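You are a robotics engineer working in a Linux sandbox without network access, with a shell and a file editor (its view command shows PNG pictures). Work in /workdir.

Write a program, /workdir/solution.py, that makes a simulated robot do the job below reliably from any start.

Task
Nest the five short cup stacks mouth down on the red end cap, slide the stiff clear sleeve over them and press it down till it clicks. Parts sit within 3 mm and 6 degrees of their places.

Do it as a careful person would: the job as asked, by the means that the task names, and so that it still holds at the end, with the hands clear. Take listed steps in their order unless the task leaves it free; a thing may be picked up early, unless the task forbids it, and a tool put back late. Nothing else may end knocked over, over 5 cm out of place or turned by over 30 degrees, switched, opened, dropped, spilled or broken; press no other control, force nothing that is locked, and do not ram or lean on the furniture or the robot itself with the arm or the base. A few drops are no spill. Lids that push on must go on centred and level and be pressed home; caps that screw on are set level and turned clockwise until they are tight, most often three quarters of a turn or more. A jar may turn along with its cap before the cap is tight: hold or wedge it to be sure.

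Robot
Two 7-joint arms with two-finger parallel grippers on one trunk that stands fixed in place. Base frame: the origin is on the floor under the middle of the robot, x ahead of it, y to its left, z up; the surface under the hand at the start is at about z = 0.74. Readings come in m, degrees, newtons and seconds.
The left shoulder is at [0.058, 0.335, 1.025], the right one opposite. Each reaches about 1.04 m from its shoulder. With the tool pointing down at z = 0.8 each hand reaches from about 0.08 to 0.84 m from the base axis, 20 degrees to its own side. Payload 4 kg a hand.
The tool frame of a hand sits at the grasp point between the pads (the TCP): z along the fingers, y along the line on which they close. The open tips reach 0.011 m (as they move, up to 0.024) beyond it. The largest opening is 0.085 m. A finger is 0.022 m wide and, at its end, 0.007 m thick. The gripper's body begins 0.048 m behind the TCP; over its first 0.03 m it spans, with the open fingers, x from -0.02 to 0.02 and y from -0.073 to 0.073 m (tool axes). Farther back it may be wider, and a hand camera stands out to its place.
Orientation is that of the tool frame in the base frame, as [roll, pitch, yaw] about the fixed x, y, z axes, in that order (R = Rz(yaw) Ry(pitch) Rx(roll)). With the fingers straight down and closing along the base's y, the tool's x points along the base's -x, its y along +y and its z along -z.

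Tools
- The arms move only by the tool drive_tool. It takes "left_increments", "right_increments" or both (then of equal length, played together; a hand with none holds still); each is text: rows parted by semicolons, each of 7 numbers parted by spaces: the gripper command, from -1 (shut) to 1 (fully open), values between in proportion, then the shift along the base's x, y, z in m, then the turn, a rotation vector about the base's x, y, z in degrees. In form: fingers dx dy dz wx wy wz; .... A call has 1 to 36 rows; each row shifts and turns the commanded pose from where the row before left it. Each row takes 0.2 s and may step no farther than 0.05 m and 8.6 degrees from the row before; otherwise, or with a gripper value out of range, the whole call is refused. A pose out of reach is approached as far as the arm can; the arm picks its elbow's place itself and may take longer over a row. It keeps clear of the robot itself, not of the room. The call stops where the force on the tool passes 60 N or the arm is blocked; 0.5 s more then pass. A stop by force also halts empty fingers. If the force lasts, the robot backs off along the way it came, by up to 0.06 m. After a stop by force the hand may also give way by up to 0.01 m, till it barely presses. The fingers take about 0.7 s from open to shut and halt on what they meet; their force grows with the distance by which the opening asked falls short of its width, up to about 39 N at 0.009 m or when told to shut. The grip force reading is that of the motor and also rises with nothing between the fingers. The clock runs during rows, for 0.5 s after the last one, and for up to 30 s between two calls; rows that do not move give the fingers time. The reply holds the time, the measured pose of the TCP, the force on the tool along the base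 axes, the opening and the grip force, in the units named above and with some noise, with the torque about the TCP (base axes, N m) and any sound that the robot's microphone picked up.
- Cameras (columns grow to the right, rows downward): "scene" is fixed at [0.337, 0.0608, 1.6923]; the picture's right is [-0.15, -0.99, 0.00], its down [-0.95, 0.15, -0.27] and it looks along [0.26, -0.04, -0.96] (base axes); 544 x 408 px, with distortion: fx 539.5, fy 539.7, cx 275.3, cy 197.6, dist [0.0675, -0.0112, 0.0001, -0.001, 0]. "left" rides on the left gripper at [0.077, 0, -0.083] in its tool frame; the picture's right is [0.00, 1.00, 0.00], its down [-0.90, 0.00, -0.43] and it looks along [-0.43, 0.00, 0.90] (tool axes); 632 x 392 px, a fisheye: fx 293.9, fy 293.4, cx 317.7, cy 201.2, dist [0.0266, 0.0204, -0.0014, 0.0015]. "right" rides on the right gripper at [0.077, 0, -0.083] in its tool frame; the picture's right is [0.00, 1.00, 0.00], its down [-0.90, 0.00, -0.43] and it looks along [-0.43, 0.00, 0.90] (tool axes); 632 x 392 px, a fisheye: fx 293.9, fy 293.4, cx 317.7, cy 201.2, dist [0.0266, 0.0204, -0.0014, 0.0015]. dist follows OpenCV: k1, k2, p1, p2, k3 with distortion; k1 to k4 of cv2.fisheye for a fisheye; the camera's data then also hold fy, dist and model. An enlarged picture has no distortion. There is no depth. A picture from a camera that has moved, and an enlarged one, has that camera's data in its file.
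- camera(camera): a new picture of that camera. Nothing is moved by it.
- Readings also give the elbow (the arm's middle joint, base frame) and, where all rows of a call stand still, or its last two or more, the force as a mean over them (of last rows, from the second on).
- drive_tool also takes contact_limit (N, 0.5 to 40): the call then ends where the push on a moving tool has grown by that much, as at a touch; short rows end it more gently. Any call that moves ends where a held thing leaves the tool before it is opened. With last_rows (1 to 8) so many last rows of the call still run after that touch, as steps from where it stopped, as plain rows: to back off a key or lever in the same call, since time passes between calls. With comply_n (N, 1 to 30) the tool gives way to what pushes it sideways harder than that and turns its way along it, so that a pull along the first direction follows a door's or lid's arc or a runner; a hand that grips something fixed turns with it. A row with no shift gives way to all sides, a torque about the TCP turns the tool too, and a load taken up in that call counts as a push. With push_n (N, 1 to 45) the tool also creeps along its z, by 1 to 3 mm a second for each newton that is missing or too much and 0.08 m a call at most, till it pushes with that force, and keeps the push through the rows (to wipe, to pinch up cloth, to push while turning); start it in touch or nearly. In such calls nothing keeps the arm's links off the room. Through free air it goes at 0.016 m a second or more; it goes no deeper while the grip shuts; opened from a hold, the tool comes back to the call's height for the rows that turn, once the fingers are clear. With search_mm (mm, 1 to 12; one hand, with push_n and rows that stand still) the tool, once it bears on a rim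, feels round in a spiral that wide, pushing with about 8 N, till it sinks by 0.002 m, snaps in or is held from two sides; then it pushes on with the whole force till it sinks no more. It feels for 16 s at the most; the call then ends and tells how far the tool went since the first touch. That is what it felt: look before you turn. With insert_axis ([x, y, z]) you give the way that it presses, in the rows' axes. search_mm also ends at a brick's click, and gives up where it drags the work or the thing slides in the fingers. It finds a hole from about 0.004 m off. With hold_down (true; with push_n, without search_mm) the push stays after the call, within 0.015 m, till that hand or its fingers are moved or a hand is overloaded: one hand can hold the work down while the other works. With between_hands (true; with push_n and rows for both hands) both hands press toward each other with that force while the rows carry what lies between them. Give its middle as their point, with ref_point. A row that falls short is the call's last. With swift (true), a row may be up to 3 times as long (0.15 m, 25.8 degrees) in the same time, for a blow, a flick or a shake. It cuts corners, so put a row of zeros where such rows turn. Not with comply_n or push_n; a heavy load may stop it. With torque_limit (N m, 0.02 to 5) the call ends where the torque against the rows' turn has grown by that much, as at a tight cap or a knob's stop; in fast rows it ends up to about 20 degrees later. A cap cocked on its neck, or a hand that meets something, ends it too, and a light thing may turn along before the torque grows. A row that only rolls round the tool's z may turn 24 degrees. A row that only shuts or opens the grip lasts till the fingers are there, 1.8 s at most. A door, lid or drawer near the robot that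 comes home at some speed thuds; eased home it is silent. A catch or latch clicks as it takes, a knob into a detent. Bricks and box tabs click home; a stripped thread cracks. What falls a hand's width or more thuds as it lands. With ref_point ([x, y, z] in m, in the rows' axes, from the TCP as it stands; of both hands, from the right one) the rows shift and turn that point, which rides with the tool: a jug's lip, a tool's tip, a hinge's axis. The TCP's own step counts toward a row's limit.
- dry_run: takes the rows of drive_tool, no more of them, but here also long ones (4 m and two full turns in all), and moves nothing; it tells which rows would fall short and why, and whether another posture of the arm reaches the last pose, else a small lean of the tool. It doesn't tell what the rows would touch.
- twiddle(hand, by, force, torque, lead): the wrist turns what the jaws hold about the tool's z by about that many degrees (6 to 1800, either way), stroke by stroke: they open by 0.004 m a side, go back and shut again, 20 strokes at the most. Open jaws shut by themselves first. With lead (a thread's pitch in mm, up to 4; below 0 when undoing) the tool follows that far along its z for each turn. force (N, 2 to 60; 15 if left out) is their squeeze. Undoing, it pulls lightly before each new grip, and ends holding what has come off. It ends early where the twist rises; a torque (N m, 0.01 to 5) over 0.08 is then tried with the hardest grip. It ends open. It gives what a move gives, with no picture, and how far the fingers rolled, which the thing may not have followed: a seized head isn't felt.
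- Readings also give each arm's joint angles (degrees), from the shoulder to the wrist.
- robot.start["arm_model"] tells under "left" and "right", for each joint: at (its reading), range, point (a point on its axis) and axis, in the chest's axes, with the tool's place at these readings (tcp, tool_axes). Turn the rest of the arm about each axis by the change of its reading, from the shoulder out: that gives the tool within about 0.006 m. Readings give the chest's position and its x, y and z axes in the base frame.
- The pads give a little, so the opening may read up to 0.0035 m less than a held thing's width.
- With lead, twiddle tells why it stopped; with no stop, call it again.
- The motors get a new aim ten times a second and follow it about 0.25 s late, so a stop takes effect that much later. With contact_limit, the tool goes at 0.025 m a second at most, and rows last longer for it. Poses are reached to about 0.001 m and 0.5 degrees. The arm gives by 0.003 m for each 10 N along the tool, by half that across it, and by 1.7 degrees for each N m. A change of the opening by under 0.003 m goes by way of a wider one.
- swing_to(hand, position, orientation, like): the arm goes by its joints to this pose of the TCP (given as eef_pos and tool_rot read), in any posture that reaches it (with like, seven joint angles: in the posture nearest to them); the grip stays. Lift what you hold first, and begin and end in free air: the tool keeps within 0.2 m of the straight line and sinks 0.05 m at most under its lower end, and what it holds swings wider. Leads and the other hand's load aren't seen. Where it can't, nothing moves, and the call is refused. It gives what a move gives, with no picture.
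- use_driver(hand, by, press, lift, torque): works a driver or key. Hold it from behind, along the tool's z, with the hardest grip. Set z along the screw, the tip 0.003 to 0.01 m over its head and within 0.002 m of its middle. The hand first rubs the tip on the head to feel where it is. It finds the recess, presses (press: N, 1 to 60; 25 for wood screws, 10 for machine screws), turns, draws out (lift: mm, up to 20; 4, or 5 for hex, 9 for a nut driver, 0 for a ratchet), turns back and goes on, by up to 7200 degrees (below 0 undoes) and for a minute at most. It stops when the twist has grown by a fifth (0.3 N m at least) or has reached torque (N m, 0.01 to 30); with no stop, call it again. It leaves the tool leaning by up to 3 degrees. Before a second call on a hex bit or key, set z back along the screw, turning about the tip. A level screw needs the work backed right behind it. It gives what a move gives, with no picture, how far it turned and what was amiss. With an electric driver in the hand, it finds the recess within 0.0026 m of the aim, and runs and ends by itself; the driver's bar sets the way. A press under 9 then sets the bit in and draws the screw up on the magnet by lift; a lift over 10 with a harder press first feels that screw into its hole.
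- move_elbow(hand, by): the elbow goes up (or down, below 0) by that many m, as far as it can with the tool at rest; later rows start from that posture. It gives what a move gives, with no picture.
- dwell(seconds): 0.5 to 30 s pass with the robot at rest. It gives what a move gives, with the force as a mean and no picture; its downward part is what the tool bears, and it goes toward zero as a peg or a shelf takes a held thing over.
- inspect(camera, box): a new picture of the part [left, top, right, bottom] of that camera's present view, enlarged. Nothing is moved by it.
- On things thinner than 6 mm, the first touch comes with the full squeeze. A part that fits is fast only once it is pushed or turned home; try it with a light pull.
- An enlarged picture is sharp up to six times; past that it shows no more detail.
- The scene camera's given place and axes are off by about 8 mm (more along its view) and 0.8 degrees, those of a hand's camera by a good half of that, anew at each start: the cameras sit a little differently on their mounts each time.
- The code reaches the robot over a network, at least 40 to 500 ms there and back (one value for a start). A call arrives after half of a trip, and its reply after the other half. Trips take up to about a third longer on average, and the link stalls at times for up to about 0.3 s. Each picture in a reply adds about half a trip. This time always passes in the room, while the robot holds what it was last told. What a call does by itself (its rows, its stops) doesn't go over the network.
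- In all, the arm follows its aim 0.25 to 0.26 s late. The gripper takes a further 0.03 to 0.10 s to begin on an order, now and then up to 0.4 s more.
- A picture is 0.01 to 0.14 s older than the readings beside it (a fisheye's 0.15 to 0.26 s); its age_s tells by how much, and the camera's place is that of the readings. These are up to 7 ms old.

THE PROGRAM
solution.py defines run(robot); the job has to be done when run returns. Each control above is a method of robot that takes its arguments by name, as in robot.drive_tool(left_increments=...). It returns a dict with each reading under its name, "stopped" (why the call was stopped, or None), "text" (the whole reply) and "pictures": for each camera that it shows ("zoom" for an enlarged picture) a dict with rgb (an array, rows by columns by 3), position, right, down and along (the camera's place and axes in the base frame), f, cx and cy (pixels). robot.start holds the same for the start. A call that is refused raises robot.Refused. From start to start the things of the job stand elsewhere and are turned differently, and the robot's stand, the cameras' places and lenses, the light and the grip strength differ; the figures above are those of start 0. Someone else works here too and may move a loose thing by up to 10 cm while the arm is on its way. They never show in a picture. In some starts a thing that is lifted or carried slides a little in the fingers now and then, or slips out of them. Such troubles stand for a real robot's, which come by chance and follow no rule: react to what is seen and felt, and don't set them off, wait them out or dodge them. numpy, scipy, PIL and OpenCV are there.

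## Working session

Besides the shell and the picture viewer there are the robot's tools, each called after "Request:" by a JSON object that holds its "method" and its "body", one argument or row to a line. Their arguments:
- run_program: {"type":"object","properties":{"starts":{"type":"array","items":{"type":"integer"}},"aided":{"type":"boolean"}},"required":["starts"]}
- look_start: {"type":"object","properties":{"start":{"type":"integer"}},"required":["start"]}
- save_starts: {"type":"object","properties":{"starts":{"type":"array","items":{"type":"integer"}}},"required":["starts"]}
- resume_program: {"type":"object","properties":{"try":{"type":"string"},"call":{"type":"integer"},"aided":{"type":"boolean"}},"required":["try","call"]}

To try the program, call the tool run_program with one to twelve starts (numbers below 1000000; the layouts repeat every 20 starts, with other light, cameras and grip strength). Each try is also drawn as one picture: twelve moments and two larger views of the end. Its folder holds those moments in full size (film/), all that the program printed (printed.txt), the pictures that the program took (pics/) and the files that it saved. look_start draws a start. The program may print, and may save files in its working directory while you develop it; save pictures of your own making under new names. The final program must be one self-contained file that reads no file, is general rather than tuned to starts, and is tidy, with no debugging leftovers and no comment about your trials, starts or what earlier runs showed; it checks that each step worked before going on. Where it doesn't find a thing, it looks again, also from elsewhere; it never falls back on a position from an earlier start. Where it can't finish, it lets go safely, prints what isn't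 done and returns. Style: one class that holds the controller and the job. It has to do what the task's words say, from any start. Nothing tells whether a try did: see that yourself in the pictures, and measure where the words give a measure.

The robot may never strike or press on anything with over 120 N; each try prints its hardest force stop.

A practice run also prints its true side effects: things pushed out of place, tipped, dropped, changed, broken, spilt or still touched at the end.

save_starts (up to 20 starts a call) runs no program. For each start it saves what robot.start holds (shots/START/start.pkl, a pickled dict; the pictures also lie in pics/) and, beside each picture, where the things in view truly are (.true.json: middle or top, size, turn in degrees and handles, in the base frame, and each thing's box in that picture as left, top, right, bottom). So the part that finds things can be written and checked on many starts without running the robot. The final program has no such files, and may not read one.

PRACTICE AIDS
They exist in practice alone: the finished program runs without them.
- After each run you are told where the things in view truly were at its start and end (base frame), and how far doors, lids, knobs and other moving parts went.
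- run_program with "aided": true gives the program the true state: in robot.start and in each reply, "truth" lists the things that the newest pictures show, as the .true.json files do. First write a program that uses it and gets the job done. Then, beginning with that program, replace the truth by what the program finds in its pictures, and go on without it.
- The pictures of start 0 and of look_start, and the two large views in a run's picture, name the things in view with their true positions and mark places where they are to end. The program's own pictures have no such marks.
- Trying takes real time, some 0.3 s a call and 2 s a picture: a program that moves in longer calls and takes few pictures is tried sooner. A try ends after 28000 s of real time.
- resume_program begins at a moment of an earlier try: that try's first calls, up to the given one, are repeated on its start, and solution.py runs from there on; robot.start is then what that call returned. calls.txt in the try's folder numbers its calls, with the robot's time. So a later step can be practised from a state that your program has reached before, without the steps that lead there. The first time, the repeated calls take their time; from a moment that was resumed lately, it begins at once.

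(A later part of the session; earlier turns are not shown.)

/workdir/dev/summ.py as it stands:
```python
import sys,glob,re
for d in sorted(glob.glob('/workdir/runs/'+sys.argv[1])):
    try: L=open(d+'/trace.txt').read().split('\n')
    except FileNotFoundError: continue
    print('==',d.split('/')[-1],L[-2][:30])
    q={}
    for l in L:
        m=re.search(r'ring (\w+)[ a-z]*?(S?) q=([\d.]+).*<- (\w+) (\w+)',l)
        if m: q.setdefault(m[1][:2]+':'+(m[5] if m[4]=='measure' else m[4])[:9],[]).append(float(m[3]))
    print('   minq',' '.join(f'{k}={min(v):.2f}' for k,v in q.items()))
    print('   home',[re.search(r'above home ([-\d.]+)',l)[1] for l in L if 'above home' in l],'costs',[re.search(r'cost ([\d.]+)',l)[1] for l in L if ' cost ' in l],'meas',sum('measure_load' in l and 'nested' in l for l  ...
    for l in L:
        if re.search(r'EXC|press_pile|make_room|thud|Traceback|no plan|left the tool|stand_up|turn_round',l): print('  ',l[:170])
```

```bash
cd /workdir && python3 dev/summ.py '009*' | grep -v "fell short" | cut -c1-200; cat > dev/calls.py <<'E'
import sys,pickle,glob,numpy as np
d=glob.glob('/workdir/runs/'+sys.argv[1])[0]; log=pickle.load(open(d+'/log.pkl','rb'))
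for i in range(int(sys.argv[2]),min(int(sys.argv[3])+1,len(log))):
    n,k,o=log[i]
    if n in('drive_tool','start','swing_to'):
        h='left' if 'left_increments' in k or n=='start' or k.get('hand')=='left' else 'right'
        r=np.array([[float(x) for x in row.split()] for row in k[h+'_increments'].split(';')]) if n=='drive_tool' else np.zeros((1,7))
        print(i,h[0],len(r),np.round(r[:,1:4].sum(0)*1e3).astype(int),np.round(r[:,4:].sum(0)).astype(int),'->',o[h+'_eef_pos'],np.round(o[h+'_tool_rot']).astype(int),np.round(o[h+'_joint angles']).astype(int),'w',o[h+'_grip_width'],o[h+'_grasp_force'],o.get('heard') or '',(o['stopped'] or '')[-40:], o['text'][:150].replace('\n','|') if not o['text'].startswith('time') and not o['stopped'] else '')
    else: print(i,n,[ (t['name'][:4],t['centre'],t['tilt']) for t in o.get('truth',[]) if ('five' in t['name'] or 'clear' in t['name']) and t['tilt']>0])
E
python3 dev/calls.py '009_start101' 0 7;python3 dev/calls.py '009_start105' 0 5
```

```text
== 009_start101 [ 86  91.2] cpu 0.203776613000
   minq 
   home [] costs [] meas 0
== 009_start102 [216 386.9] cpu 17.99712948900
   minq en:find_cap=0.95 en:calibrate=0.91 fi:pick=0.69 fi:measure_l=0.62 fi:inspect_p=0.74 cl:pick=0.56 mo:measure_l=0.92 cl:measure_l=0.60 cl:inspect_p=0.92
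   home ['0.3', '4.3', '-0.5', '24.5', '0.8', '0.4'] costs ['0.9', '0.0', '0.3', '0.2', '0.0', '0.2'] meas 6
== 009_start103 [263 413.9] cpu 25.375577061
   minq en:find_cap=0.90 en:calibrate=0.90 fi:pick=0.66 en:inspect_p=1.00 fi:measure_l=0.56 fi:inspect_p=0.84 cl:pick=0.62 mo:measure_l=0.81 cl:measure_l=0.61 cl:inspect_p=0.97
   home ['2.1', '4.6', '3.8', '4.3', '7.7', '-0.1'] costs ['0.8', '1.0', '0.6', '0.4', '1.3', '7.0', '0.2'] meas 6
   [ 66 103.5]    ! None stopped in row 2 (left hand): the held thing left the tool; the comman [0.6436, 0.0712, 0.8291] [-0.4, -0.2, -0.4]
   [ 66 103.5]    EXC RuntimeError('the cup stack slipped out of the fingers')
== 009_start104 [318 534.5] cpu 41.47661466
   minq en:find_cap=0.89 en:calibrate=0.83 fi:pick=0.68 fi:measure_l=0.65 fi:inspect_p=0.85 cl:pick=0.58 mo:measure_l=0.90 cl:measure_l=0.68 cl:inspect_p=0.98
   home ['0.3', '5.1', '1.3', '-0.6', '4.3', '-0.9'] costs ['1.0', '0.2', '0.0', '0.0', '1.5', '0.1', '0.3', '0.3', '0.2'] meas 6
   [115 191.7]    ! thud stopped in row 9 (left hand): the held thing left the tool; the comman [0.6443, -0.0901, 0.9031] [-0.8, -0.9, -0.5]
   [115 191.7]    EXC RuntimeError('the cup stack slipped out of the fingers')
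   [201 333.6]    ! thud stopped in row 6 (left hand): the held thing left the tool; the comman [0.5881, 0.0821, 0.9453] [-0.3, -0.9, -0.2]
   [201 333.6]    EXC RuntimeError('the cup stack slipped out of the fingers')
   [234 388.2]    ! thud stopped in row 7 (left hand): the held thing left the tool; the comman [0.5997, -0.03, 0.946] [-1.1, -0.4, 0.3]
   [234 388.2]    EXC RuntimeError('the cup stack slipped out of the fingers')
== 009_start105 [ 86 100.5] cpu 0.222189474
   minq 
   home [] costs [] meas 0
== 009_start106 [247 463.1] cpu 24.824635797
   minq en:find_cap=0.79 en:calibrate=0.92 fi:pick=0.68 fi:measure_l=0.58 fi:inspect_p=0.86 cl:pick=0.54 mo:measure_l=1.00 cl:measure_l=0.57 cl:inspect_p=1.00
   home ['0.5', '2.4', '0.9', '4.2', '3.3', '0.6'] costs ['1.0', '0.0', '0.2', '0.2', '0.0', '0.1', '0.2'] meas 6
   [108 203.2]    EXC RuntimeError('a cup stack is no longer where it was')
== 009_start107 [353 515.9] cpu 63.63167257000
   minq en:find_cap=0.94 en:calibrate=0.90 fi:pick=0.30 fi:measure_l=0.62 fi:inspect_p=0.80
   home ['0.4', '6.4'] costs ['0.7', '0.0', '0.7', '0.2', '0.2', '0.2', '0.2', '0.2', '0.2', '0.2'] meas 2
   [114 166.0]    ! thud stopped in row 10 (left hand): the held thing left the tool; the comma [0.6701, 0.0363, 0.9034] [-0.7, 0.8, 0.6]
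   [114 166.0]    EXC RuntimeError('the cup stack slipped out of the fingers')
   [137 200.8]    EXC RuntimeError('the cup stack is not where it should be')
   [160 236.9]    EXC RuntimeError('the cup stack is not where it should be')
   [183 272.4]    EXC RuntimeError('the cup stack is not where it should be')
   [206 308.5]    EXC RuntimeError('the cup stack is not where it should be')
   [229 343.7]    EXC RuntimeError('the cup stack is not where it should be')
   [252 379.9]    EXC RuntimeError('the cup stack is not where it should be')
   [275 415.9]    EXC RuntimeError('the cup stack is not where it should be')
== 009_start108 [222 342.8] cpu 17.806792936
   minq en:find_cap=0.90 en:calibrate=0.91 fi:pick=0.74 fi:measure_l=0.70 fi:inspect_p=0.91 cl:pick=0.58 mo:measure_l=0.79 cl:measure_l=0.55 cl:inspect_p=0.96
   home ['0.8', '3.4', '-0.3', '-0.8', '2.6', '0.2'] costs ['2.0', '0.3', '0.3', '0.3', '0.4', '0.2'] meas 6
== 009_start109 [225 391.3] cpu 18.789148855
   minq en:find_cap=0.94 en:calibrate=0.94 fi:pick=0.75 fi:measure_l=0.53 fi:inspect_p=0.91 cl:pick=0.52 mo:measure_l=0.24 cl:measure_l=0.72 cl:inspect_p=0.98
   home ['0.3', '24.3', '4.0', '5.5', '5.0', '0.4'] costs ['0.9', '0.0', '0.2', '0.2', '0.0', '0.2'] meas 7
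== 009_start110 [329 472.3] cpu 43.041789153
   minq en:find_cap=0.95 en:calibrate=0.88 en:inspect_p=1.00 fi:pick=0.69 fi:measure_l=0.58 fi:inspect_p=0.80 cl:pick=0.59 cl:inspect_p=0.53 mo:measure_l=0.61 cl:measure_l=0.26
   home ['0.9', '1.2', '-0.8', '-0.1', '-0.1', '1.4'] costs ['0.9', '1.4', '0.0', '0.0', '0.0', '0.0', '0.2', '0.2', '0.2'] meas 8
   [ 55  81.2]    EXC RuntimeError('a cup stack is no longer where it was')
   [216 300.4]    ! None stopped in row 8 (right hand): the held thing left the tool; the comma [0.6157, -0.1018, 1.0497] [0.0, 0.3, -0.4]
   [216 300.4]    EXC RuntimeError('the sleeve slipped out of the fingers')
   [264 367.3]    EXC RuntimeError('the sleeve is not where it should be')
0 l 1 [0 0 0] [0 0 0] -> [0.4812, 0.4346, 1.047] [-180    0 -180] [  10   19   34   86  -11   78 -155] w 0.0852 0.0   
1 l 2 [ 0  0 13] [0 0 0] -> [0.4815, 0.4343, 1.0606] [-180    0 -180] [  10   19   35   84  -11   81 -155] w 0.0852 0.1   
2 l 14 [ -41 -154   -1] [ 0  0 90] -> [0.452, 0.3303, 1.0585] [-180    0 -120] [  46   61  124   93  -55  117 -175] w 0.0852 0.1   
3 l 6 [-12 -50   1] [ 0  0 30] -> [0.4511, 0.3309, 1.0586] [ 180    0 -120] [  46   60  124   92  -55  118 -175] w 0.0852 0.0   
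4 l 4 [0 0 0] [0 0 0] -> [0.4512, 0.3309, 1.0585] [ 180    0 -120] [  46   60  124   92  -55  118 -175] w 0.0852 0.2   
5 l 4 [ 0  0 20] [0 0 0] -> [0.4504, 0.3319, 1.0639] [-180    0 -120] [  46   60  124   92  -54  118 -175] w 0.0852 0.1   
6 l 3 [ 1 -1 15] [0 0 0] -> [0.4499, 0.3326, 1.0671] [-180    0 -120] [  46   60  124   92  -54  118 -175] w 0.0852 0.1   
7 l 2 [0 0 0] [0 0 0] -> [0.4499, 0.3326, 1.067] [-180    0 -120] [  46   60  124   92  -54  118 -175] w 0.0852 0.0   
0 l 1 [0 0 0] [0 0 0] -> [0.3395, 0.5388, 1.0674] [ 180    0 -180] [ -21    5   18   97   -2   78 -141] w 0.0851 0.1   
1 l 2 [0 0 0] [0 0 0] -> [0.3395, 0.5388, 1.0674] [ 180    0 -180] [ -21    5   18   97   -2   78 -141] w 0.0851 0.1   
2 l 14 [ 100 -259   -7] [ 0  0 90] -> [0.4147, 0.343, 1.06] [-180    0 -112] [  46   60  128   98  -50  117 -176] w 0.0851 0.2   
3 l 5 [ 25 -63   0] [ 0  0 22] -> [0.4145, 0.3437, 1.0595] [-180    0 -112] [  46   60  128   98  -50  117 -176] w 0.0851 0.1   
4 l 4 [0 0 0] [0 0 0] -> [0.4145, 0.3437, 1.0595] [-180    0 -112] [  46   60  128   98  -50  117 -176] w 0.0851 0.0   
5 l 4 [ 0  0 20] [0 0 0] -> [0.4136, 0.3444, 1.0661] [-180    0 -112] [  46   60  129   98  -50  118 -176] w 0.0851 0.1   
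```

```bash
cd /workdir; ls; ls dev; wc -l dev/prog.py; sed -n 1,420p dev/prog.py
```

```text
dev
pics
runs
shots
solution.py
start0
a.png
b.png
base.py
build.sh
calls.py
geo.py
geo2.py
geo3.py
harness.py
m0.png
m12.png
m18.png
m6.png
mont.py
p1_head.py
prog.py
replay.py
rings.py
summ.py
t1.py
t2.py
t3.py
t4.py
t5.py
t6.py
1052 dev/prog.py
"""Nest five cup stacks on the red end cap, then click the clear sleeve down over them.

Both hand cameras are calibrated on the cap and survey the table. Every part is measured again just
before it is gripped and while it is held. A step that does not go as expected raises RuntimeError:
the hand then backs off, the table is surveyed anew and the job goes on from what is really there.
Lengths are in metres, angles in degrees and forces in newtons.
"""
from collections import namedtuple
from functools import lru_cache
from itertools import product

import cv2
import numpy as np
from scipy.ndimage import distance_transform_edt, label, map_coordinates
from scipy.optimize import least_squares
from scipy.spatial.transform import Rotation

Pose = namedtuple("Pose", "at turn")
# A picture with its camera. The rows of axes are right, down and along; dist is None if enlarged.
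View = namedtuple("View", "rgb origin axes focal middle dist")
# A wide view with a value from 0 to 1 for each pixel; seen is 0 where the hand hides the table.
Sight = namedtuple("Sight", "view blue pale red light seen")
# A bright circle that lies depth under a part's top and shows best in one colour channel.
Ring = namedtuple("Ring", "depth inner outer channel")
# A round thing: its radius at some depths under its top, the ring on its top, and how to grip it.
Shape = namedtuple("Shape", "name depths radii ring grip", defaults=(None, None))
Grip = namedtuple("Grip", "depth wide tight leans")
# The axis of a part points from its mouth to its closed top.
Part = namedtuple("Part", "shape top axis")
Choice = namedtuple("Choice", "cost pose")
Plan = namedtuple("Plan", "cost hand part pick place")

STACK = Shape("cup stack", (0, 0.050, 0.067), (0.0187, 0.025, 0.025),
              Ring(0, 0.0177, 0.0188, 1), Grip(0.017, 0.064, 0.0385, (30, 22, 38, 46)))
SLEEVE = Shape("sleeve", (0, 0.158), (0.0285, 0.0285),
               Ring(0, 0.0236, 0.0276, 0), Grip(0.023, 0.085, 0.050, (40, 36, 45)))
CAP = Shape("end cap", (0, 0.025), (0.032, 0.032), Ring(0, 0.0298, 0.0318, 0))
HOLDER = Shape("holder", (0, 0.016), (0.055, 0.075))
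SLEEVE_MOUTH = Ring(0.157, 0.0269, 0.0284, 0)
STACKS = 5
PITCH = 0.021           # each nested stack raises the pile by this much
SEAT_DEPTH = 0.013      # the cups and the sleeve stand this far under the cap's rim
ROUGH_TABLE = 0.74      # until it has been measured
CARD_HEIGHT = 0.28      # the instruction cards on the benches are no taller than this
CARD_LEAN = 0.45        # and lean away from the robot by at least this much of their height
OVER_PARTS = 0.21       # an empty hand travels at least this high over the table
OVER_CARDS = 0.32
LEAST_GAP = 0.003
RING_SEEN = 0.42        # a ring counts as found when this share of its edges shows
SETBACKS = 14

SIDES = {"left": 1, "right": -1}
SHOULDER = np.array([0.058, 0.335, 1.025])
ARM_REACH = 0.72        # from the shoulder to the wrist
HAND_LENGTH = 0.3095    # from the wrist to the grasp point
FULL_OPENING = 0.085
UP = np.array([0.0, 0.0, 1.0])
MAP_CORNER, MAP_CELL, MAP_SIZE = np.array([0.25, -0.70]), 0.004, (200, 350)

# Where a hand looks at the cap to calibrate its camera: swing, lean, back, aside and height.
CAP_LOOKS = ((0, 30, 0.06, 0.17, 0.32), (45, 30, 0.06, 0.03, 0.23), (0, 50, 0.01, 0.0, 0.23),
             (-45, 30, 0.06, -0.03, 0.23), (0, 12, 0.13, -0.06, 0.23), (0, 35, 0.03, -0.12, 0.3),
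             (0, 30, 0.03, 0.0, 0.2), (30, 42, 0.0, 0.08, 0.26), (-30, 20, 0.08, 0.08, 0.26))
# Where a hand surveys the table: ahead of the cap, out to its own side, and its lean.
STATIONS = ((-0.16, 0.27, 25), (-0.04, 0.22, 35), (-0.13, 0.05, 30))


# ---- Geometry ----

def unit(vector):
    return vector / np.maximum(np.linalg.norm(vector, axis=-1, keepdims=True), 1e-9)


def circle(count):
    """Evenly spaced unit vectors in a plane."""
    angles = np.arange(count) * 2 * np.pi / count
    return np.stack([np.cos(angles), np.sin(angles)], axis=-1)


def compass(count):
    """Evenly spaced level unit vectors."""
    return np.pad(circle(count), ((0, 0), (0, 1)))


def heading(degrees):
    """The level unit vector that points this far to the left of ahead."""
    return np.array([np.cos(np.radians(degrees)), np.sin(np.radians(degrees)), 0.0])


def bearing(vector):
    return np.degrees(np.arctan2(vector[1], vector[0]))


def apart(first, second):
    """The level distance between points."""
    return np.linalg.norm(np.asarray(first)[..., :2] - np.asarray(second)[..., :2], axis=-1)


def at_height(point, height):
    return np.array([point[0], point[1], height])


def across(axis):
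    """Two unit vectors square to an axis and to each other, as rows."""
    first = unit(np.cross(axis, [0.48, 0.6, 0.64]))
    return np.stack([first, np.cross(axis, first)], axis=-2)


def attitude(azimuth, lean):
    """Tool axes for fingers that lean from straight down toward azimuth, camera on the far side."""
    ahead, lean = heading(azimuth), np.radians(lean)
    x, z = np.cos(lean) * ahead + np.sin(lean) * UP, np.sin(lean) * ahead - np.cos(lean) * UP
    return np.stack([x, np.cross(z, x), z], axis=1)


def turn_between(start, end):
    """The rotation vector about the base axes from one attitude to another."""
    return Rotation.from_matrix(end @ start.T).as_rotvec(degrees=True)


def turned(turn, degrees):
    return Rotation.from_rotvec(degrees, degrees=True).as_matrix() @ turn


def raised(pose, by):
    return Pose(pose.at + by * UP, pose.turn)


def no_lower(pose, height):
    return raised(pose, max(0, height - pose.at[2]))


def between(start, end, share):
    return Pose(start.at + share * (end.at - start.at),
                turned(start.turn, share * turn_between(start.turn, end.turn)))


def sweep(path):
    """Closely spaced poses along the straight legs of a path."""
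    poses = []
    for start, end in zip(path, path[1:]):
        steps = max(np.linalg.norm(end.at - start.at) / 0.015,
                    np.linalg.norm(turn_between(start.turn, end.turn)) / 8)
        poses += [between(start, end, share) for share in np.linspace(0, 1, int(steps) + 2)]
    return poses


def shoulder(hand):
    return SHOULDER * [1, SIDES[hand], 1]


def stretch(hand, pose):
    """How far the wrist is from the shoulder, as a share of the arm's reach."""
    return np.linalg.norm(pose.at - HAND_LENGTH * pose.turn[:, 2] - shoulder(hand)) / ARM_REACH


def length(shape):
    return shape.depths[-1]


def mouth(part):
    return part.top - length(part.shape) * part.axis


def in_tool(part, pose):
    return Part(part.shape, (part.top - pose.at) @ pose.turn, part.axis @ pose.turn)


def in_base(load, pose):
    return Part(load.shape, pose.at + pose.turn @ load.top, pose.turn @ load.axis)


def holding(load, turn, top):
    """The pose, close to a given attitude, that holds a load upright with its top at a point."""
    turn = turned(turn, np.degrees(np.cross(turn @ load.axis, UP)))
    return Pose(top - turn @ load.top, turn)


def surface(shape, tops, axes, depths):
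    """Points on the wall of one or many placings of a shape, in circles at the given depths."""
    spokes = circle(16) @ across(axes)
    radii = np.interp(depths, shape.depths, shape.radii)
    return np.concatenate([(tops - depth * axes)[..., None, :] + radius * spokes
                           for depth, radius in zip(depths, radii)], axis=-2)


def distance_to(part, points):
    """How far points lie outside a part; zero inside."""
    depth = (part.top - points) @ part.axis
    radial = np.linalg.norm(points - part.top + depth[..., None] * part.axis, axis=-1)
    beside = radial - np.interp(depth, part.shape.depths, part.shape.radii)
    beyond = np.maximum(-depth, depth - length(part.shape))
    return np.hypot(np.maximum(beside, 0), np.maximum(beyond, 0))


def box_points(*spans):
    """Points on the faces of a box, about a centimetre apart."""
    steps = [np.linspace(low, high, int(abs(high - low) / 0.011) + 2) for low, high in spans]
    points = np.stack(np.meshgrid(*steps), axis=-1).reshape(-1, 3)
    return points[np.isclose(points[:, :, None], np.array(spans)).any(axis=(1, 2))]


def tip_length(opening):
    """How far the fingertips reach beyond the grasp point."""
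    return np.sqrt(0.057 ** 2 - (opening / 2 - 0.005) ** 2) - 0.033


@lru_cache(maxsize=None)
def finger_boxes(opening):
    """The fingers, their links and the palm, each as points in the tool frame."""
    half, tip = opening / 2, tip_length(opening)
    boxes = [box_points((-0.02, 0.02), (-0.04, 0.04), (-0.1, -0.048))]
    for x, y, z in (((-0.011, 0.011), (half, half + 0.014), (tip - 0.04, tip)),
                    ((-0.018, 0.018), (half - 0.006, half + 0.031), (tip - 0.062, tip - 0.038)),
                    ((-0.02, 0.02), (0.02, max(half + 0.031, 0.064)), (-0.097, tip - 0.06))):
        boxes += [box_points(x, y, z) * [1, side, 1] for side in (1, -1)]
    return boxes


@lru_cache(maxsize=None)
def hand_points(opening):
    """The whole hand up to the wrist, with its camera and fittings, as points in the tool frame."""
    fittings = [box_points((0.062, 0.096), (-0.014, 0.014), (-0.12, -0.081)),
                box_points((0.03, 0.08), (-0.048, 0.048), (-0.178, -0.128)),
                box_points((-0.055, -0.03), (-0.016, 0.016), (-0.122, -0.079))]
    wrist = [compass(16) * (0.04 if back < 0.16 else 0.05) - back * UP
             for back in np.arange(0.092, 0.37, 0.018)]
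    return np.concatenate(finger_boxes(opening) + fittings + wrist)


# ---- Pictures ----

SPOKES = circle(72)
PINCH = SPOKES[:, 1] ** 2   # how much of a squeeze each spoke of a ring loses


def view_of(picture):
    return View(picture["rgb"], np.array(picture["position"]),
                np.array([picture["right"], picture["down"], picture["along"]]),
                np.array([picture["f"], picture.get("fy", picture["f"])]),
                np.array([picture["cx"], picture["cy"]]), picture.get("dist"))


def project(view, points):
    """The pixels at which points of the base frame show."""
    local = (points - view.origin) @ view.axes.T
    if view.dist is None:
        return view.middle + view.focal * local[..., :2] / local[..., 2:]
    off_axis = np.linalg.norm(local[..., :2], axis=-1, keepdims=True) + 1e-12
    angle = np.arctan2(off_axis, local[..., 2:])
    bent = angle * np.polyval([*view.dist[::-1], 1], np.minimum(angle, 1.4) ** 2)
    return view.middle + view.focal * local[..., :2] * bent / off_axis


def sample(image, pixels):
    """The values of an image between its pixels; zero outside it."""
    return map_coordinates(image, [pixels[..., 1], pixels[..., 0]], order=1)


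def ramp(values, low, high):
    return np.clip((values - low) / (high - low), 0, 1)


def log_colours(view, blur):
    return np.log(cv2.GaussianBlur(view.rgb.astype(np.float32), (0, 0), blur) + 6)


def ring_vote(light, view, ring, centre, frame, pinch, reach):
    """The share of a ring that stands out at its best place in one plane, and that place."""
    cell = 0.0004
    margin = 0.0005 + (ring.outer - ring.inner) / 8
    radii = np.array([ring.inner - margin, (ring.inner + ring.outer) / 2, ring.outer + margin])
    shifts = SPOKES[::2, None] * (radii - pinch * PINCH[::2, None])[..., None]
    shifts = np.rint(shifts / cell).astype(int)
    border, span = np.abs(shifts).max(), int(reach / cell)
    steps = np.arange(-border - span, border + span + 1) * cell
    plane = centre + steps[:, None, None] * frame[0] + steps[None, :, None] * frame[1]
    flat = cv2.remap(light, project(view, plane).astype(np.float32), None, cv2.INTER_LINEAR,
                     borderMode=cv2.BORDER_REPLICATE)
    size, votes = 2 * span + 1, 0
    for spoke in shifts + border:
        inner, middle, outer = (flat[i:i + size, j:j + size] for i, j in spoke)
        votes = votes + ramp(middle - np.maximum(inner, outer), 0.01, 0.1)
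    i, j = np.unravel_index(np.argmax(votes), votes.shape)
    return votes[i, j] / len(shifts), plane[i + border, j + border]


def find_edges(light, view, centre, spokes, radii, offsets):
    """Along each spoke, the point where the light falls fastest, and how fast it falls there."""
    points = centre + spokes[:, None] * (radii[:, None] + offsets)[..., None]
    fall = -np.gradient(sample(light, project(view, points)), axis=1)
    fall /= abs(offsets[1] - offsets[0]) * 1000
    return points[np.arange(len(points)), fall.argmax(axis=1)], fall.max(axis=1)


def fit_ring(light, view, ring, centre, frame, pinch, free):
    """Draw a ring onto the edges near it. Gives the share of them that shows, and its middle.

    The rows of frame are two directions in the ring's plane, and its axis; free tells which of the
    shifts along them, and whether the pinch, may change.
    """
    def misfit(change):
        middle, rays = centre + (change * free)[:3] @ frame, edges - view.origin
        depths = (middle - view.origin) @ frame[2] / (rays @ frame[2])
        radii = np.linalg.norm(view.origin + rays * depths[..., None] - middle, axis=-1)
        wanted = np.array([[ring.inner], [ring.outer]]) - (pinch + change[3] * free[3]) * PINCH
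        return ((radii - wanted) * ramp(falls, 0.02, 0.12)).ravel()

    for span in (0.0009, 0.0007, 0.0005):
        offsets = np.linspace(-span, span, 41)
        edges, falls = map(np.array, zip(*(
            find_edges(light, view, centre, SPOKES @ frame[:2], radius - pinch * PINCH, outward)
            for radius, outward in ((ring.inner, -offsets), (ring.outer, offsets)))))
        fit = least_squares(misfit, np.zeros(4), bounds=(-0.01, 0.01), loss="cauchy",
                            f_scale=0.00015, x_scale=0.001, gtol=None, max_nfev=20)
        centre, pinch = centre + (fit.x * free)[:3] @ frame, pinch + fit.x[3] * free[3]
    return np.mean((np.abs(fit.fun) < 0.0003) & (falls.ravel() > 0.08)), centre


def find_ring(view, ring, centre, axis, reach, rise, squeeze=None):
    """Measure a ring near centre: within reach across its axis and within rise along it.

    With squeeze, the ring may be pinched along that direction. Gives the share of its edges that
    shows, and its middle.
    """
    light = log_colours(view, 1.2)[..., ring.channel].copy()
    frame, pinches = np.array([*across(axis), axis]), [0]
    if squeeze is not None:
        long_way = unit(np.cross(squeeze, axis))
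        frame, pinches = np.array([long_way, np.cross(axis, long_way), axis]), [0, 0.0007, 0.0014]
    step = (np.linalg.norm(view.origin - centre) - rise) * 0.0005 / ring.outer
    heights = np.linspace(-rise, rise, int(np.ceil(2 * rise / step)) + 1)
    trials = [(*ring_vote(light, view, ring, centre + height * axis, frame, pinch, reach), pinch)
              for height, pinch in product(heights, pinches)]
    trials.sort(key=lambda trial: -trial[0])
    free = np.array([True, True, rise > 0, squeeze is not None])
    return max((fit_ring(light, view, ring, middle, frame, pinch, free)
                for _, middle, pinch in trials[:3]), key=lambda fit: fit[0])


def unhidden(view, pose, opening):
    """One where a wide picture shows the room, zero on the fingers and in the dark corners."""
    hidden = (view.rgb.max(axis=2) < 12).astype(np.uint8)
    for box in finger_boxes(opening):
        outline = project(view, pose.at + box @ pose.turn.T).astype(np.int32)
        cv2.fillConvexPoly(hidden, cv2.convexHull(outline), 1)
    return 1 - cv2.dilate(hidden, np.ones((9, 9), np.uint8)).astype(np.float32)


def table_colour(view, seen):
    """The usual colour of the table top in front of the robot, as logarithms."""
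    pixels = project(view, box_points((0.5, 0.72), (-0.25, 0.25), (ROUGH_TABLE, ROUGH_TABLE)))
    columns, rows = pixels[sample(seen, pixels) > 0.99].astype(int).T
    colours = log_colours(view, 0.7)[rows, columns]
    blueness = colours[:, 2] - colours[:, 0]
    return np.median(colours[blueness >= np.median(blueness)], axis=0)


def sight_of(view, seen, table):
    """Sort the pixels of a wide view by how their colour differs from the table's."""
    red, green, blue = np.moveaxis(log_colours(view, 0.7) - table.astype(np.float32), -1, 0)
    bluish = ramp(blue - red, -0.22, -0.12)
    bare = bluish * ramp(blue - red, 0.45, 0.3) * ramp(blue - green, -0.2, -0.12)
    return Sight(view, seen * bare * ramp(np.abs(green), 0.9, 0.7),
                 seen * (1 - bluish) * ramp(red, -0.4, -0.1),
                 seen * ramp(red - green, 0.5, 0.8), red.copy(), seen)


def outline_match(sight, shape, tops, axes):
    """How well placings of a solid shape show pale inside their outline and bare table outside."""
    pixels = project(sight.view, surface(shape, tops, axes, shape.depths))
    normals = circle(16)
    corners = np.take_along_axis(pixels, (pixels @ normals.T).argmax(axis=1)[..., None], axis=1)
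    outline = np.concatenate([corners, (corners + np.roll(corners, 1, axis=1)) / 2], axis=1)
    normals = np.concatenate([normals, unit(normals + np.roll(normals, 1, axis=0))])
    margin = 0.003 * sight.view.focal[0] / np.linalg.norm(tops - sight.view.origin, axis=1)
    offsets = margin[:, None, None] * normals
    core = (corners + corners.mean(axis=1, keepdims=True)) / 2
    inside = sample(sight.pale, np.concatenate([outline - offsets, core], axis=1)).mean(axis=1)
    outside = sample(sight.blue, outline + offsets).mean(axis=1)
    return np.where(sample(sight.seen, outline).mean(axis=1) > 0.9, inside + outside - 1, np.nan)


def ring_match(sight, ring, tops, axes):
    """How much of a ring stands out from both its sides, for placings of a part."""
    middles = tops - ring.depth * axes
    spokes = circle(24) @ across(axes)
    pixels = project(sight.view, middles[:, None] + spokes * (ring.inner + ring.outer) / 2)
    normals = unit(np.roll(pixels, 1, axis=1) - np.roll(pixels, -1, axis=1))[..., ::-1] * [1, -1]
    scale = sight.view.focal[0] / np.linalg.norm(middles - sight.view.origin, axis=1)
    offsets = (2 + scale * (ring.outer - ring.inner) * 0.7)[:, None, None] * normals
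    sides = np.maximum(sample(sight.light, pixels + offsets), sample(sight.light, pixels - offsets))
    contrast = ramp(sample(sight.light, pixels) - sides, 0.02, 0.1 + 60 * (ring.outer - ring.inner))
    return np.where(sample(sight.seen, pixels).mean(axis=1) > 0.8, contrast.mean(axis=1), np.nan)


def agreed(scores):
    """The mean of the better half of the views that see each placing; two views at the least."""
    scores = np.asarray(scores)
    count = np.maximum((np.isfinite(scores).sum(axis=0) + 1) // 2, 2)
    best_first = -np.sort(-np.nan_to_num(scores), axis=0)
    return (best_first * (np.arange(len(scores))[:, None] < count)).sum(axis=0) / count


def match(sights, shape, tops, axes):
    """How well all the sights bear out each placing of a stack or of the sleeve, from 0 to 1."""
    if shape is STACK:
        return agreed([outline_match(sight, shape, tops, axes) for sight in sights])
    top, rim = (agreed([ring_match(sight, ring, tops, axes) for sight in sights])
                for ring in (shape.ring, SLEEVE_MOUTH))
    return 0.7 * top + 0.3 * rim


def polish(sights, part):
    """Shift a part on the table until it matches best. Gives the match and the part."""
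    shifts = np.array(list(product(range(-2, 3), range(-2, 3), [0])))
    for step in (0.002, 0.0007):
        tops = part.top + step * shifts
        scores = match(sights, part.shape, tops, np.tile(part.axis, (len(tops), 1)))
        part = part._replace(top=tops[scores.argmax()])
```

```bash
cd /workdir; sed -n 420,800p dev/prog.py
```

```text
        part = part._replace(top=tops[scores.argmax()])
    return scores.max(), part


def find_standing(sights, shape, feet, wanted):
    """Up to so many parts of one shape that stand mouth down near any of the given points."""
    tops = feet + length(shape) * UP
    scores = match(sights, shape, tops, np.tile(UP, (len(tops), 1)))
    found = []
    for _ in range(wanted + 3):
        score, part = polish(sights, Part(shape, tops[scores.argmax()], UP))
        found.append((score, part))
        scores[apart(tops, part.top) < 0.04] = -1
    found.sort(key=lambda entry: -entry[0])
    return [part for score, part in found[:wanted] if score > 0.5]


# ---- The map of the table ----

def map_points(height):
    """The middle of every cell of the table map, at one height."""
    cells = np.stack(np.indices(MAP_SIZE), axis=-1) * MAP_CELL + MAP_CORNER
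    return np.dstack([cells, np.full(MAP_SIZE, height)])


def read_map(values, points):
    cells = (points[..., :2] - MAP_CORNER) / MAP_CELL
    return map_coordinates(values, np.moveaxis(cells, -1, 0), order=1, mode="nearest")


def band_mean(values, inner, outer):
    """For each cell of a map, the mean of the cells between two distances from it."""
    steps = np.arange(-int(outer / MAP_CELL), int(outer / MAP_CELL) + 1) * MAP_CELL
    radii = np.hypot(*np.meshgrid(steps, steps))
    band = ((radii >= inner) & (radii <= outer)).astype(np.float32)
    return cv2.filter2D(values, -1, band / band.sum())


def spot_cap(sight):
    """The likeliest place of the cap: a red disc in a holder of another colour, on the table."""
    cells = map_points(ROUGH_TABLE + length(CAP))
    red, blue = (sample(image, project(sight.view, cells)) for image in (sight.red, sight.blue))
    scores = (band_mean(red, 0, 0.028) - band_mean(red, 0.037, 0.048)) * band_mean(blue, 0.055, 0.07)
    return cells.reshape(-1, 3)[scores.argmax()]


def bare_table(sights, cells):
    """The cells that some sight shows as part of the empty table top."""
    blue = np.max([sample(sight.blue, project(sight.view, cells)) for sight in sights], axis=0)
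    patches, _ = label(band_mean(blue, 0, 0.006) > 0.6)
    return patches == 1 + np.bincount(patches.ravel(), minlength=2)[1:].argmax()


def free_room(bare, cells, parts):
    """How far each cell is from the cards and the other benches, and where the table begins."""
    front = (bare.sum(axis=1) * MAP_CELL > 0.2).argmax()
    unknown = ~bare & (np.maximum.accumulate(bare, axis=0) | ~bare.any(axis=0))
    unknown[:front] = False
    for part in parts:
        unknown &= distance_to(part, cells + 0.01 * UP) > 0.008
    patches, _ = label(unknown)
    large = np.bincount(patches.ravel()) * MAP_CELL ** 2 > 0.01
    blocked = np.maximum.accumulate(unknown & large[patches], axis=0)
    return distance_transform_edt(~blocked) * MAP_CELL, cells[front, 0, 0]


class CupSleever:
    """Drives one hand at a time, with the other parked, and knows how far the job has come."""

    def __init__(self, robot):
        self.robot = robot
        self.readings = robot.start
        self.hand = None
        self.opening = FULL_OPENING
        self.first_views = {hand: (view_of(robot.start["pictures"][hand]), self.pose_of(hand))
                            for hand in SIDES}
        self.mount_errors = {hand: np.zeros(6) for hand in SIDES}
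        self.table_colours = {}
        self.table = ROUGH_TABLE
        self.room = self.front = None
        self.cap = None         # the middle of its rim
        self.pile = None        # the middle of the top of whatever is on the cap
        self.parts = []         # the loose ones on the table
        self.load = None        # the held part, in the tool frame
        self.haven = None       # a free place where the load can be put down
        self.nested = 0
        self.sleeved = False
        self.clicked = False

    # ---- The job ----

    def run(self):
        for _ in range(SETBACKS):
            try:
                self.work()
                print("Done: five stacks are nested on the cap and the sleeve has clicked home.")
                return
            except (RuntimeError, self.robot.Refused) as setback:
                print(f"Setback: {setback}.")
                self.back_off()
        self.give_up()

    def work(self):
        """Take stock of the table and do whatever is left."""
        if self.cap is None:
            self.turn_cameras_forward()
            self.calibrate(self.find_cap())
        else:
            self.inspect_pile()
        if not self.sleeved:
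            self.survey()
            while self.nested < STACKS:
                self.nest_next_stack()
            self.slide_sleeve_on()
        self.press_sleeve()
        self.park()

    def nest_next_stack(self):
        stacks = [part for part in self.parts if part.shape is STACK]
        if not stacks:
            raise RuntimeError("a cup stack is missing")
        seat = self.seat(self.nested)
        stacks.sort(key=lambda part: apart(part.top, self.cap))
        plan = next(filter(None, (self.plan(stack, [seat]) for stack in stacks)), None)
        if plan is None:
            self.make_room()
            return
        self.pick(plan)
        self.bring_over_pile(plan.place.turn)
        # Paper cups bind a little before they are home, and slide on when the squeeze ends.
        slack = 0.026 if self.nested else 0.009
        if not self.feel_way_down(seat[2], slack, force=3, stride=0.002):
            raise RuntimeError("the stack would not go onto the pile")
        self.release()
        self.nested += 1
        self.inspect_pile(plan.place.turn)

    def slide_sleeve_on(self):
        sleeve = next((part for part in self.parts if part.shape is SLEEVE), None)
        if sleeve is None:
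            raise RuntimeError("the sleeve is missing")
        home = self.cap + (length(SLEEVE) - SEAT_DEPTH) * UP
        plan = self.plan(sleeve, [home])
        if plan is None:
            raise RuntimeError("no hand can take the sleeve")
        self.use(plan.hand)
        self.inspect_pile(plan.place.turn)
        if self.nested < STACKS:
            raise RuntimeError("the pile is not complete")
        self.pick(plan)
        self.bring_over_pile(plan.place.turn)
        if not self.feel_way_down(home[2], 0.007, force=5, stride=0.0013):
            raise RuntimeError("the sleeve would not go over the cups")
        self.sleeved = True
        for force in (12, 25):
            if not self.clicked:
                self.shift(raised(self.pose, -0.005), pace=0.001, contact_limit=force)
        self.release()
        self.inspect_pile(plan.place.turn)

    def press_sleeve(self):
        """If the sleeve has not clicked yet, press on its top until it does."""
        for force in (20, 35):
            if not self.clicked:
                self.press_pile(force)
        if not self.clicked:
            raise RuntimeError("the sleeve has not clicked")

    def make_room(self):
        """Move the loose part that stands nearest to the cap out of the hand's way."""
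        for part in sorted(self.parts, key=lambda part: apart(part.top, self.cap)):
            spots = self.free_spots(part.shape, (0.17, 0.24), 0.04)
            spots.sort(key=lambda spot: apart(spot, part.top))
            plan = self.plan(part, spots[:4])
            if plan:
                self.pick(plan)
                self.haven = plan.place
                self.put_down()
                return
        raise RuntimeError("no part is within reach")

    def back_off(self):
        """Put down what the hand holds, and lift it clear."""
        for step in (self.put_down, self.release):
            try:
                step()
            except (RuntimeError, self.robot.Refused) as trouble:
                print(f"While backing off: {trouble}.")

    def give_up(self):
        try:
            self.park()
        except (RuntimeError, self.robot.Refused) as trouble:
            print(f"The hand is not parked: {trouble}.")
        sleeve = "has clicked" if self.clicked else "has not clicked" if self.sleeved else "is not on"
        print(f"Not done: {self.nested} of {STACKS} stacks are nested and the sleeve {sleeve}.")

    # ---- Handling ----

    def pick(self, plan):
        """Grip a standing part just under its top and lift it off the table."""
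        part, grip, turn = plan.part, plan.part.shape.grip, plan.pick.turn
        self.use(plan.hand)
        self.opening = grip.wide
        self.travel(Pose(part.top + 0.045 * UP, turn), self.table + OVER_PARTS)
        self.check_parts()
        part = self.measure(part)
        self.move(Pose(part.top + 0.03 * UP, turn))
        self.move(Pose(part.top - grip.depth * UP, turn), pace=0.004, contact_limit=3)
        part = self.measure(part)
        self.settle(Pose(part.top - grip.depth * UP, turn))
        self.set_opening(grip.tight)
        width = self.readings[self.hand + "_grip_width"]
        if self.readings[self.hand + "_grasp_force"] < 2 or width > grip.tight + 0.012:
            raise RuntimeError(f"the fingers did not get hold of the {part.shape.name}")
        self.load = in_tool(self.measure(part, held=True), self.pose)
        self.haven = self.pose
        self.parts = [other for other in self.parts if other is not plan.part]
        self.move(raised(self.pose, 0.012), pace=0.006)

    def bring_over_pile(self, turn):
        """Carry the load to the pile, measure how it sits in the fingers and line it up."""
        shape, start = self.load.shape, self.pose
        spots = [holding(self.load, turn, spot) for spot in self.free_spots(shape, (0.1,), 0.012)]
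        spots = [pose for pose in spots if self.clearance([pose], shape.grip.wide) > 0.008]
        nearest = min(spots, key=lambda pose: apart(pose.at, start.at), default=None)
        if nearest and apart(start.at, self.cap) > 0.12:
            self.travel(raised(nearest, 0.012))
            self.haven = nearest
        over = holding(self.load, turn, self.pile + (length(shape) + 0.015) * UP)
        self.travel(over, over.at[2])
        self.measure_load()

    def feel_way_down(self, home, slack, force, stride):
        """Lower the load along the pile until its top is within slack of its home height.

        Where its mouth catches on a rim, it is lifted a little and tried slightly to one side.
        """
        turn = self.pose.turn
        for offset in (np.zeros(3), *stride * compass(6), *2 * stride * compass(6)):
            self.lower(turn, offset, home - 0.003, force)
            if in_base(self.load, self.pose).top[2] < home + slack:
                return True
            self.move(raised(self.pose, 0.006), pace=0.003)
            self.measure_load()
        return False

    def lower(self, turn, offset, floor, force):
        """Steer the load's mouth down the pile's axis until it touches or its top is at floor."""
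        height = in_base(self.load, self.pose).top[2]
        for level in np.linspace(height, floor, int(abs(height - floor) / 0.012) + 2):
            top = self.on_axis(level - length(self.load.shape)) + offset
            aim = between(self.pose, holding(self.load, turn, at_height(top, level)), 0.85)
            if self.shift(aim, pace=0.002, contact_limit=force):
                return

    def put_down(self):
        """Stand the load, if there is one, on the free place that was chosen for it."""
        if self.load is None or self.sleeved:
            return
        shape = self.load.shape
        foot = mouth(in_base(self.load, self.pose))
        if apart(foot, self.cap) < 0.05:
            self.move(raised(self.pose, max(0, self.pile[2] + 0.015 - foot[2])), pace=0.008)
        top = at_height(self.haven.at, self.table + length(shape))
        down = holding(self.load, self.haven.turn, top)
        self.travel(raised(down, 0.015))
        self.shift(raised(down, -0.01), pace=0.002, contact_limit=3)
        self.parts.append(Part(shape, top, UP))
        self.release()

    def release(self):
        """Open the fingers as far as their job needs and lift them over everything near."""
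        if self.load:
            self.set_opening(self.load.shape.grip.wide)
        elif self.opening > 0:
            self.set_opening(min(self.opening + 0.025, FULL_OPENING))
        self.load = None
        self.move(raised(self.pose, 0.02), pace=0.01)
        self.move(no_lower(raised(self.pose, 0.03), self.table + OVER_PARTS))

    def press_pile(self, force):
        """Press straight down on the top of the pile with the shut fingertips."""
        turn = self.best_pose(self.hand, self.pile, 25, 0.0, 0.1).pose.turn
        tips = tip_length(0.0) * turn[:, 2] - 0.011 * turn[:, 0]
        self.opening = 0.0
        self.travel(Pose(self.pile + 0.03 * UP - tips, turn), self.table + OVER_PARTS)
        self.settle(Pose(self.pile + 0.006 * UP - tips, turn))
        self.shift(raised(self.pose, -0.04), pace=0.0015, contact_limit=force)
        self.release()

    # ---- Planning ----

    def seat(self, below):
        """Where the top of a stack belongs when so many stacks are under it."""
        return self.cap + (length(STACK) - SEAT_DEPTH + below * PITCH) * UP

    def on_axis(self, height):
        """The middle of the pile, which may lean a little, at some height."""
        share = ramp(height, self.cap[2], max(self.pile[2], self.cap[2] + 0.01))
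        return at_height(self.cap + share * (self.pile - self.cap), height)

    def fixtures(self):
        return [Part(HOLDER, at_height(self.cap, self.table + length(HOLDER)), UP),
                Part(CAP, self.cap, UP)]

    def clearance(self, poses, opening, gripped=None):
        """The least distance of the hand and its load from everything else, over some poses.

        The part or the pile whose top is at gripped is left out.
        """
        points = hand_points(opening)
        if self.load:
            depths = np.linspace(0, length(self.load.shape), 8)
            points = np.concatenate([points, surface(*self.load, depths)])
        cloud = np.concatenate([pose.at + points @ pose.turn.T for pose in poses])
        heights = cloud[:, 2] - self.table
        walls = read_map(self.room, cloud - np.outer(heights, [CARD_LEAN, 0, 0]))
        things = self.parts + [Part(STACK, self.seat(below), UP) for below in range(self.nested)]
        if gripped is not None:
            things = [part for part in things if apart(part.top, gripped) > 0.01]
        low = cloud[heights < OVER_PARTS]
        gaps = [distance_to(part, low).min(initial=1) for part in things + self.fixtures()]
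        return min(np.maximum(walls, heights - CARD_HEIGHT).min(), *gaps)

    def best_pose(self, hand, at, lean, opening, headroom, gripped=None):
        """The roomiest and least strained way for a hand to be at a point and to rise from there."""
        choices = []
        for swing in range(-75, 76, 15):
            azimuth = bearing(at - shoulder(hand)) + swing
            pose = Pose(at, attitude(azimuth, lean))
            strain = stretch(hand, no_lower(raised(pose, headroom), self.table + OVER_PARTS))
            if strain < 1 and abs(azimuth) < 100:
                gap = self.clearance([pose], opening, at if gripped is None else gripped)
                cost = (swing / 45) ** 2 + 2 * ramp(strain, 0.88, 1) + 6 * ramp(gap, 0.025, 0) ** 2
                choices.append(Choice(cost if gap > LEAST_GAP else np.inf, pose))
        return min(choices, key=lambda choice: choice.cost,
                   default=Choice(np.inf, Pose(at, attitude(bearing(at - shoulder(hand)), 40))))

    def plan(self, part, goals):
        """The best way to take a standing part to any of the goals for its top; None if none."""
        grip, plans = part.shape.grip, []
        others, self.parts = self.parts, [other for other in self.parts if other is not part]
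        for hand, lean in product(SIDES, grip.leans):
            pick = self.best_pose(hand, part.top - grip.depth * UP, lean, grip.wide, 0.07)
            for goal in goals if pick.cost < np.inf else ():
                headroom = length(part.shape) + 0.01
                place = self.best_pose(hand, goal - grip.depth * UP, lean, grip.wide, headroom)
                crossing = max(0, -SIDES[hand] * part.top[1])
                cost = (pick.cost + place.cost + abs(lean - grip.leans[0]) / 10 + 8 * crossing
                        + 0.2 * (hand != self.hand))
                plans.append(Plan(cost, hand, part, pick.pose, place.pose))
        self.parts = others
        return min((plan for plan in plans if plan.cost < np.inf), key=lambda plan: plan.cost,
                   default=None)

    def free_spots(self, shape, distances, margin):
        """Places for the top of a part that stands clear of everything, so far from the cap."""
        feet = np.concatenate([at_height(self.cap, self.table) + distance * compass(20)
                               for distance in distances])
        gaps = [distance_to(part, feet + 0.012 * UP) for part in self.parts]
        room = np.min([*gaps, read_map(self.room, feet), feet[:, 0] - self.front - 0.01], axis=0)
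        return list(feet[room > shape.radii[-1] + margin] + length(shape) * UP)

    # ---- Looking ----

    def find_cap(self):
        for (x, y), hand in product(((0.55, 0.1), (0.62, 0.0), (0.5, 0.25), (0.66, 0.2)), SIDES):
            self.use(hand)
            self.move(Pose(np.array([x, SIDES[hand] * y, self.table + OVER_CARDS]), attitude(0, 30)))
            share, cap = self.find(CAP.ring, spot_cap(self.sight()), UP, 0.02, 0.02)
            if share > 0.6:
                return cap
        raise RuntimeError("the end cap is nowhere to be seen")

    def calibrate(self, cap):
        """Find how each camera sits on its mount, and the cap's place, from many looks at the cap."""
        def misfit(unknowns):
            errors = dict(zip(SIDES, unknowns[3:].reshape(2, 6)))
            misses = []
            for hand, turn, origin, ray in looks:
```

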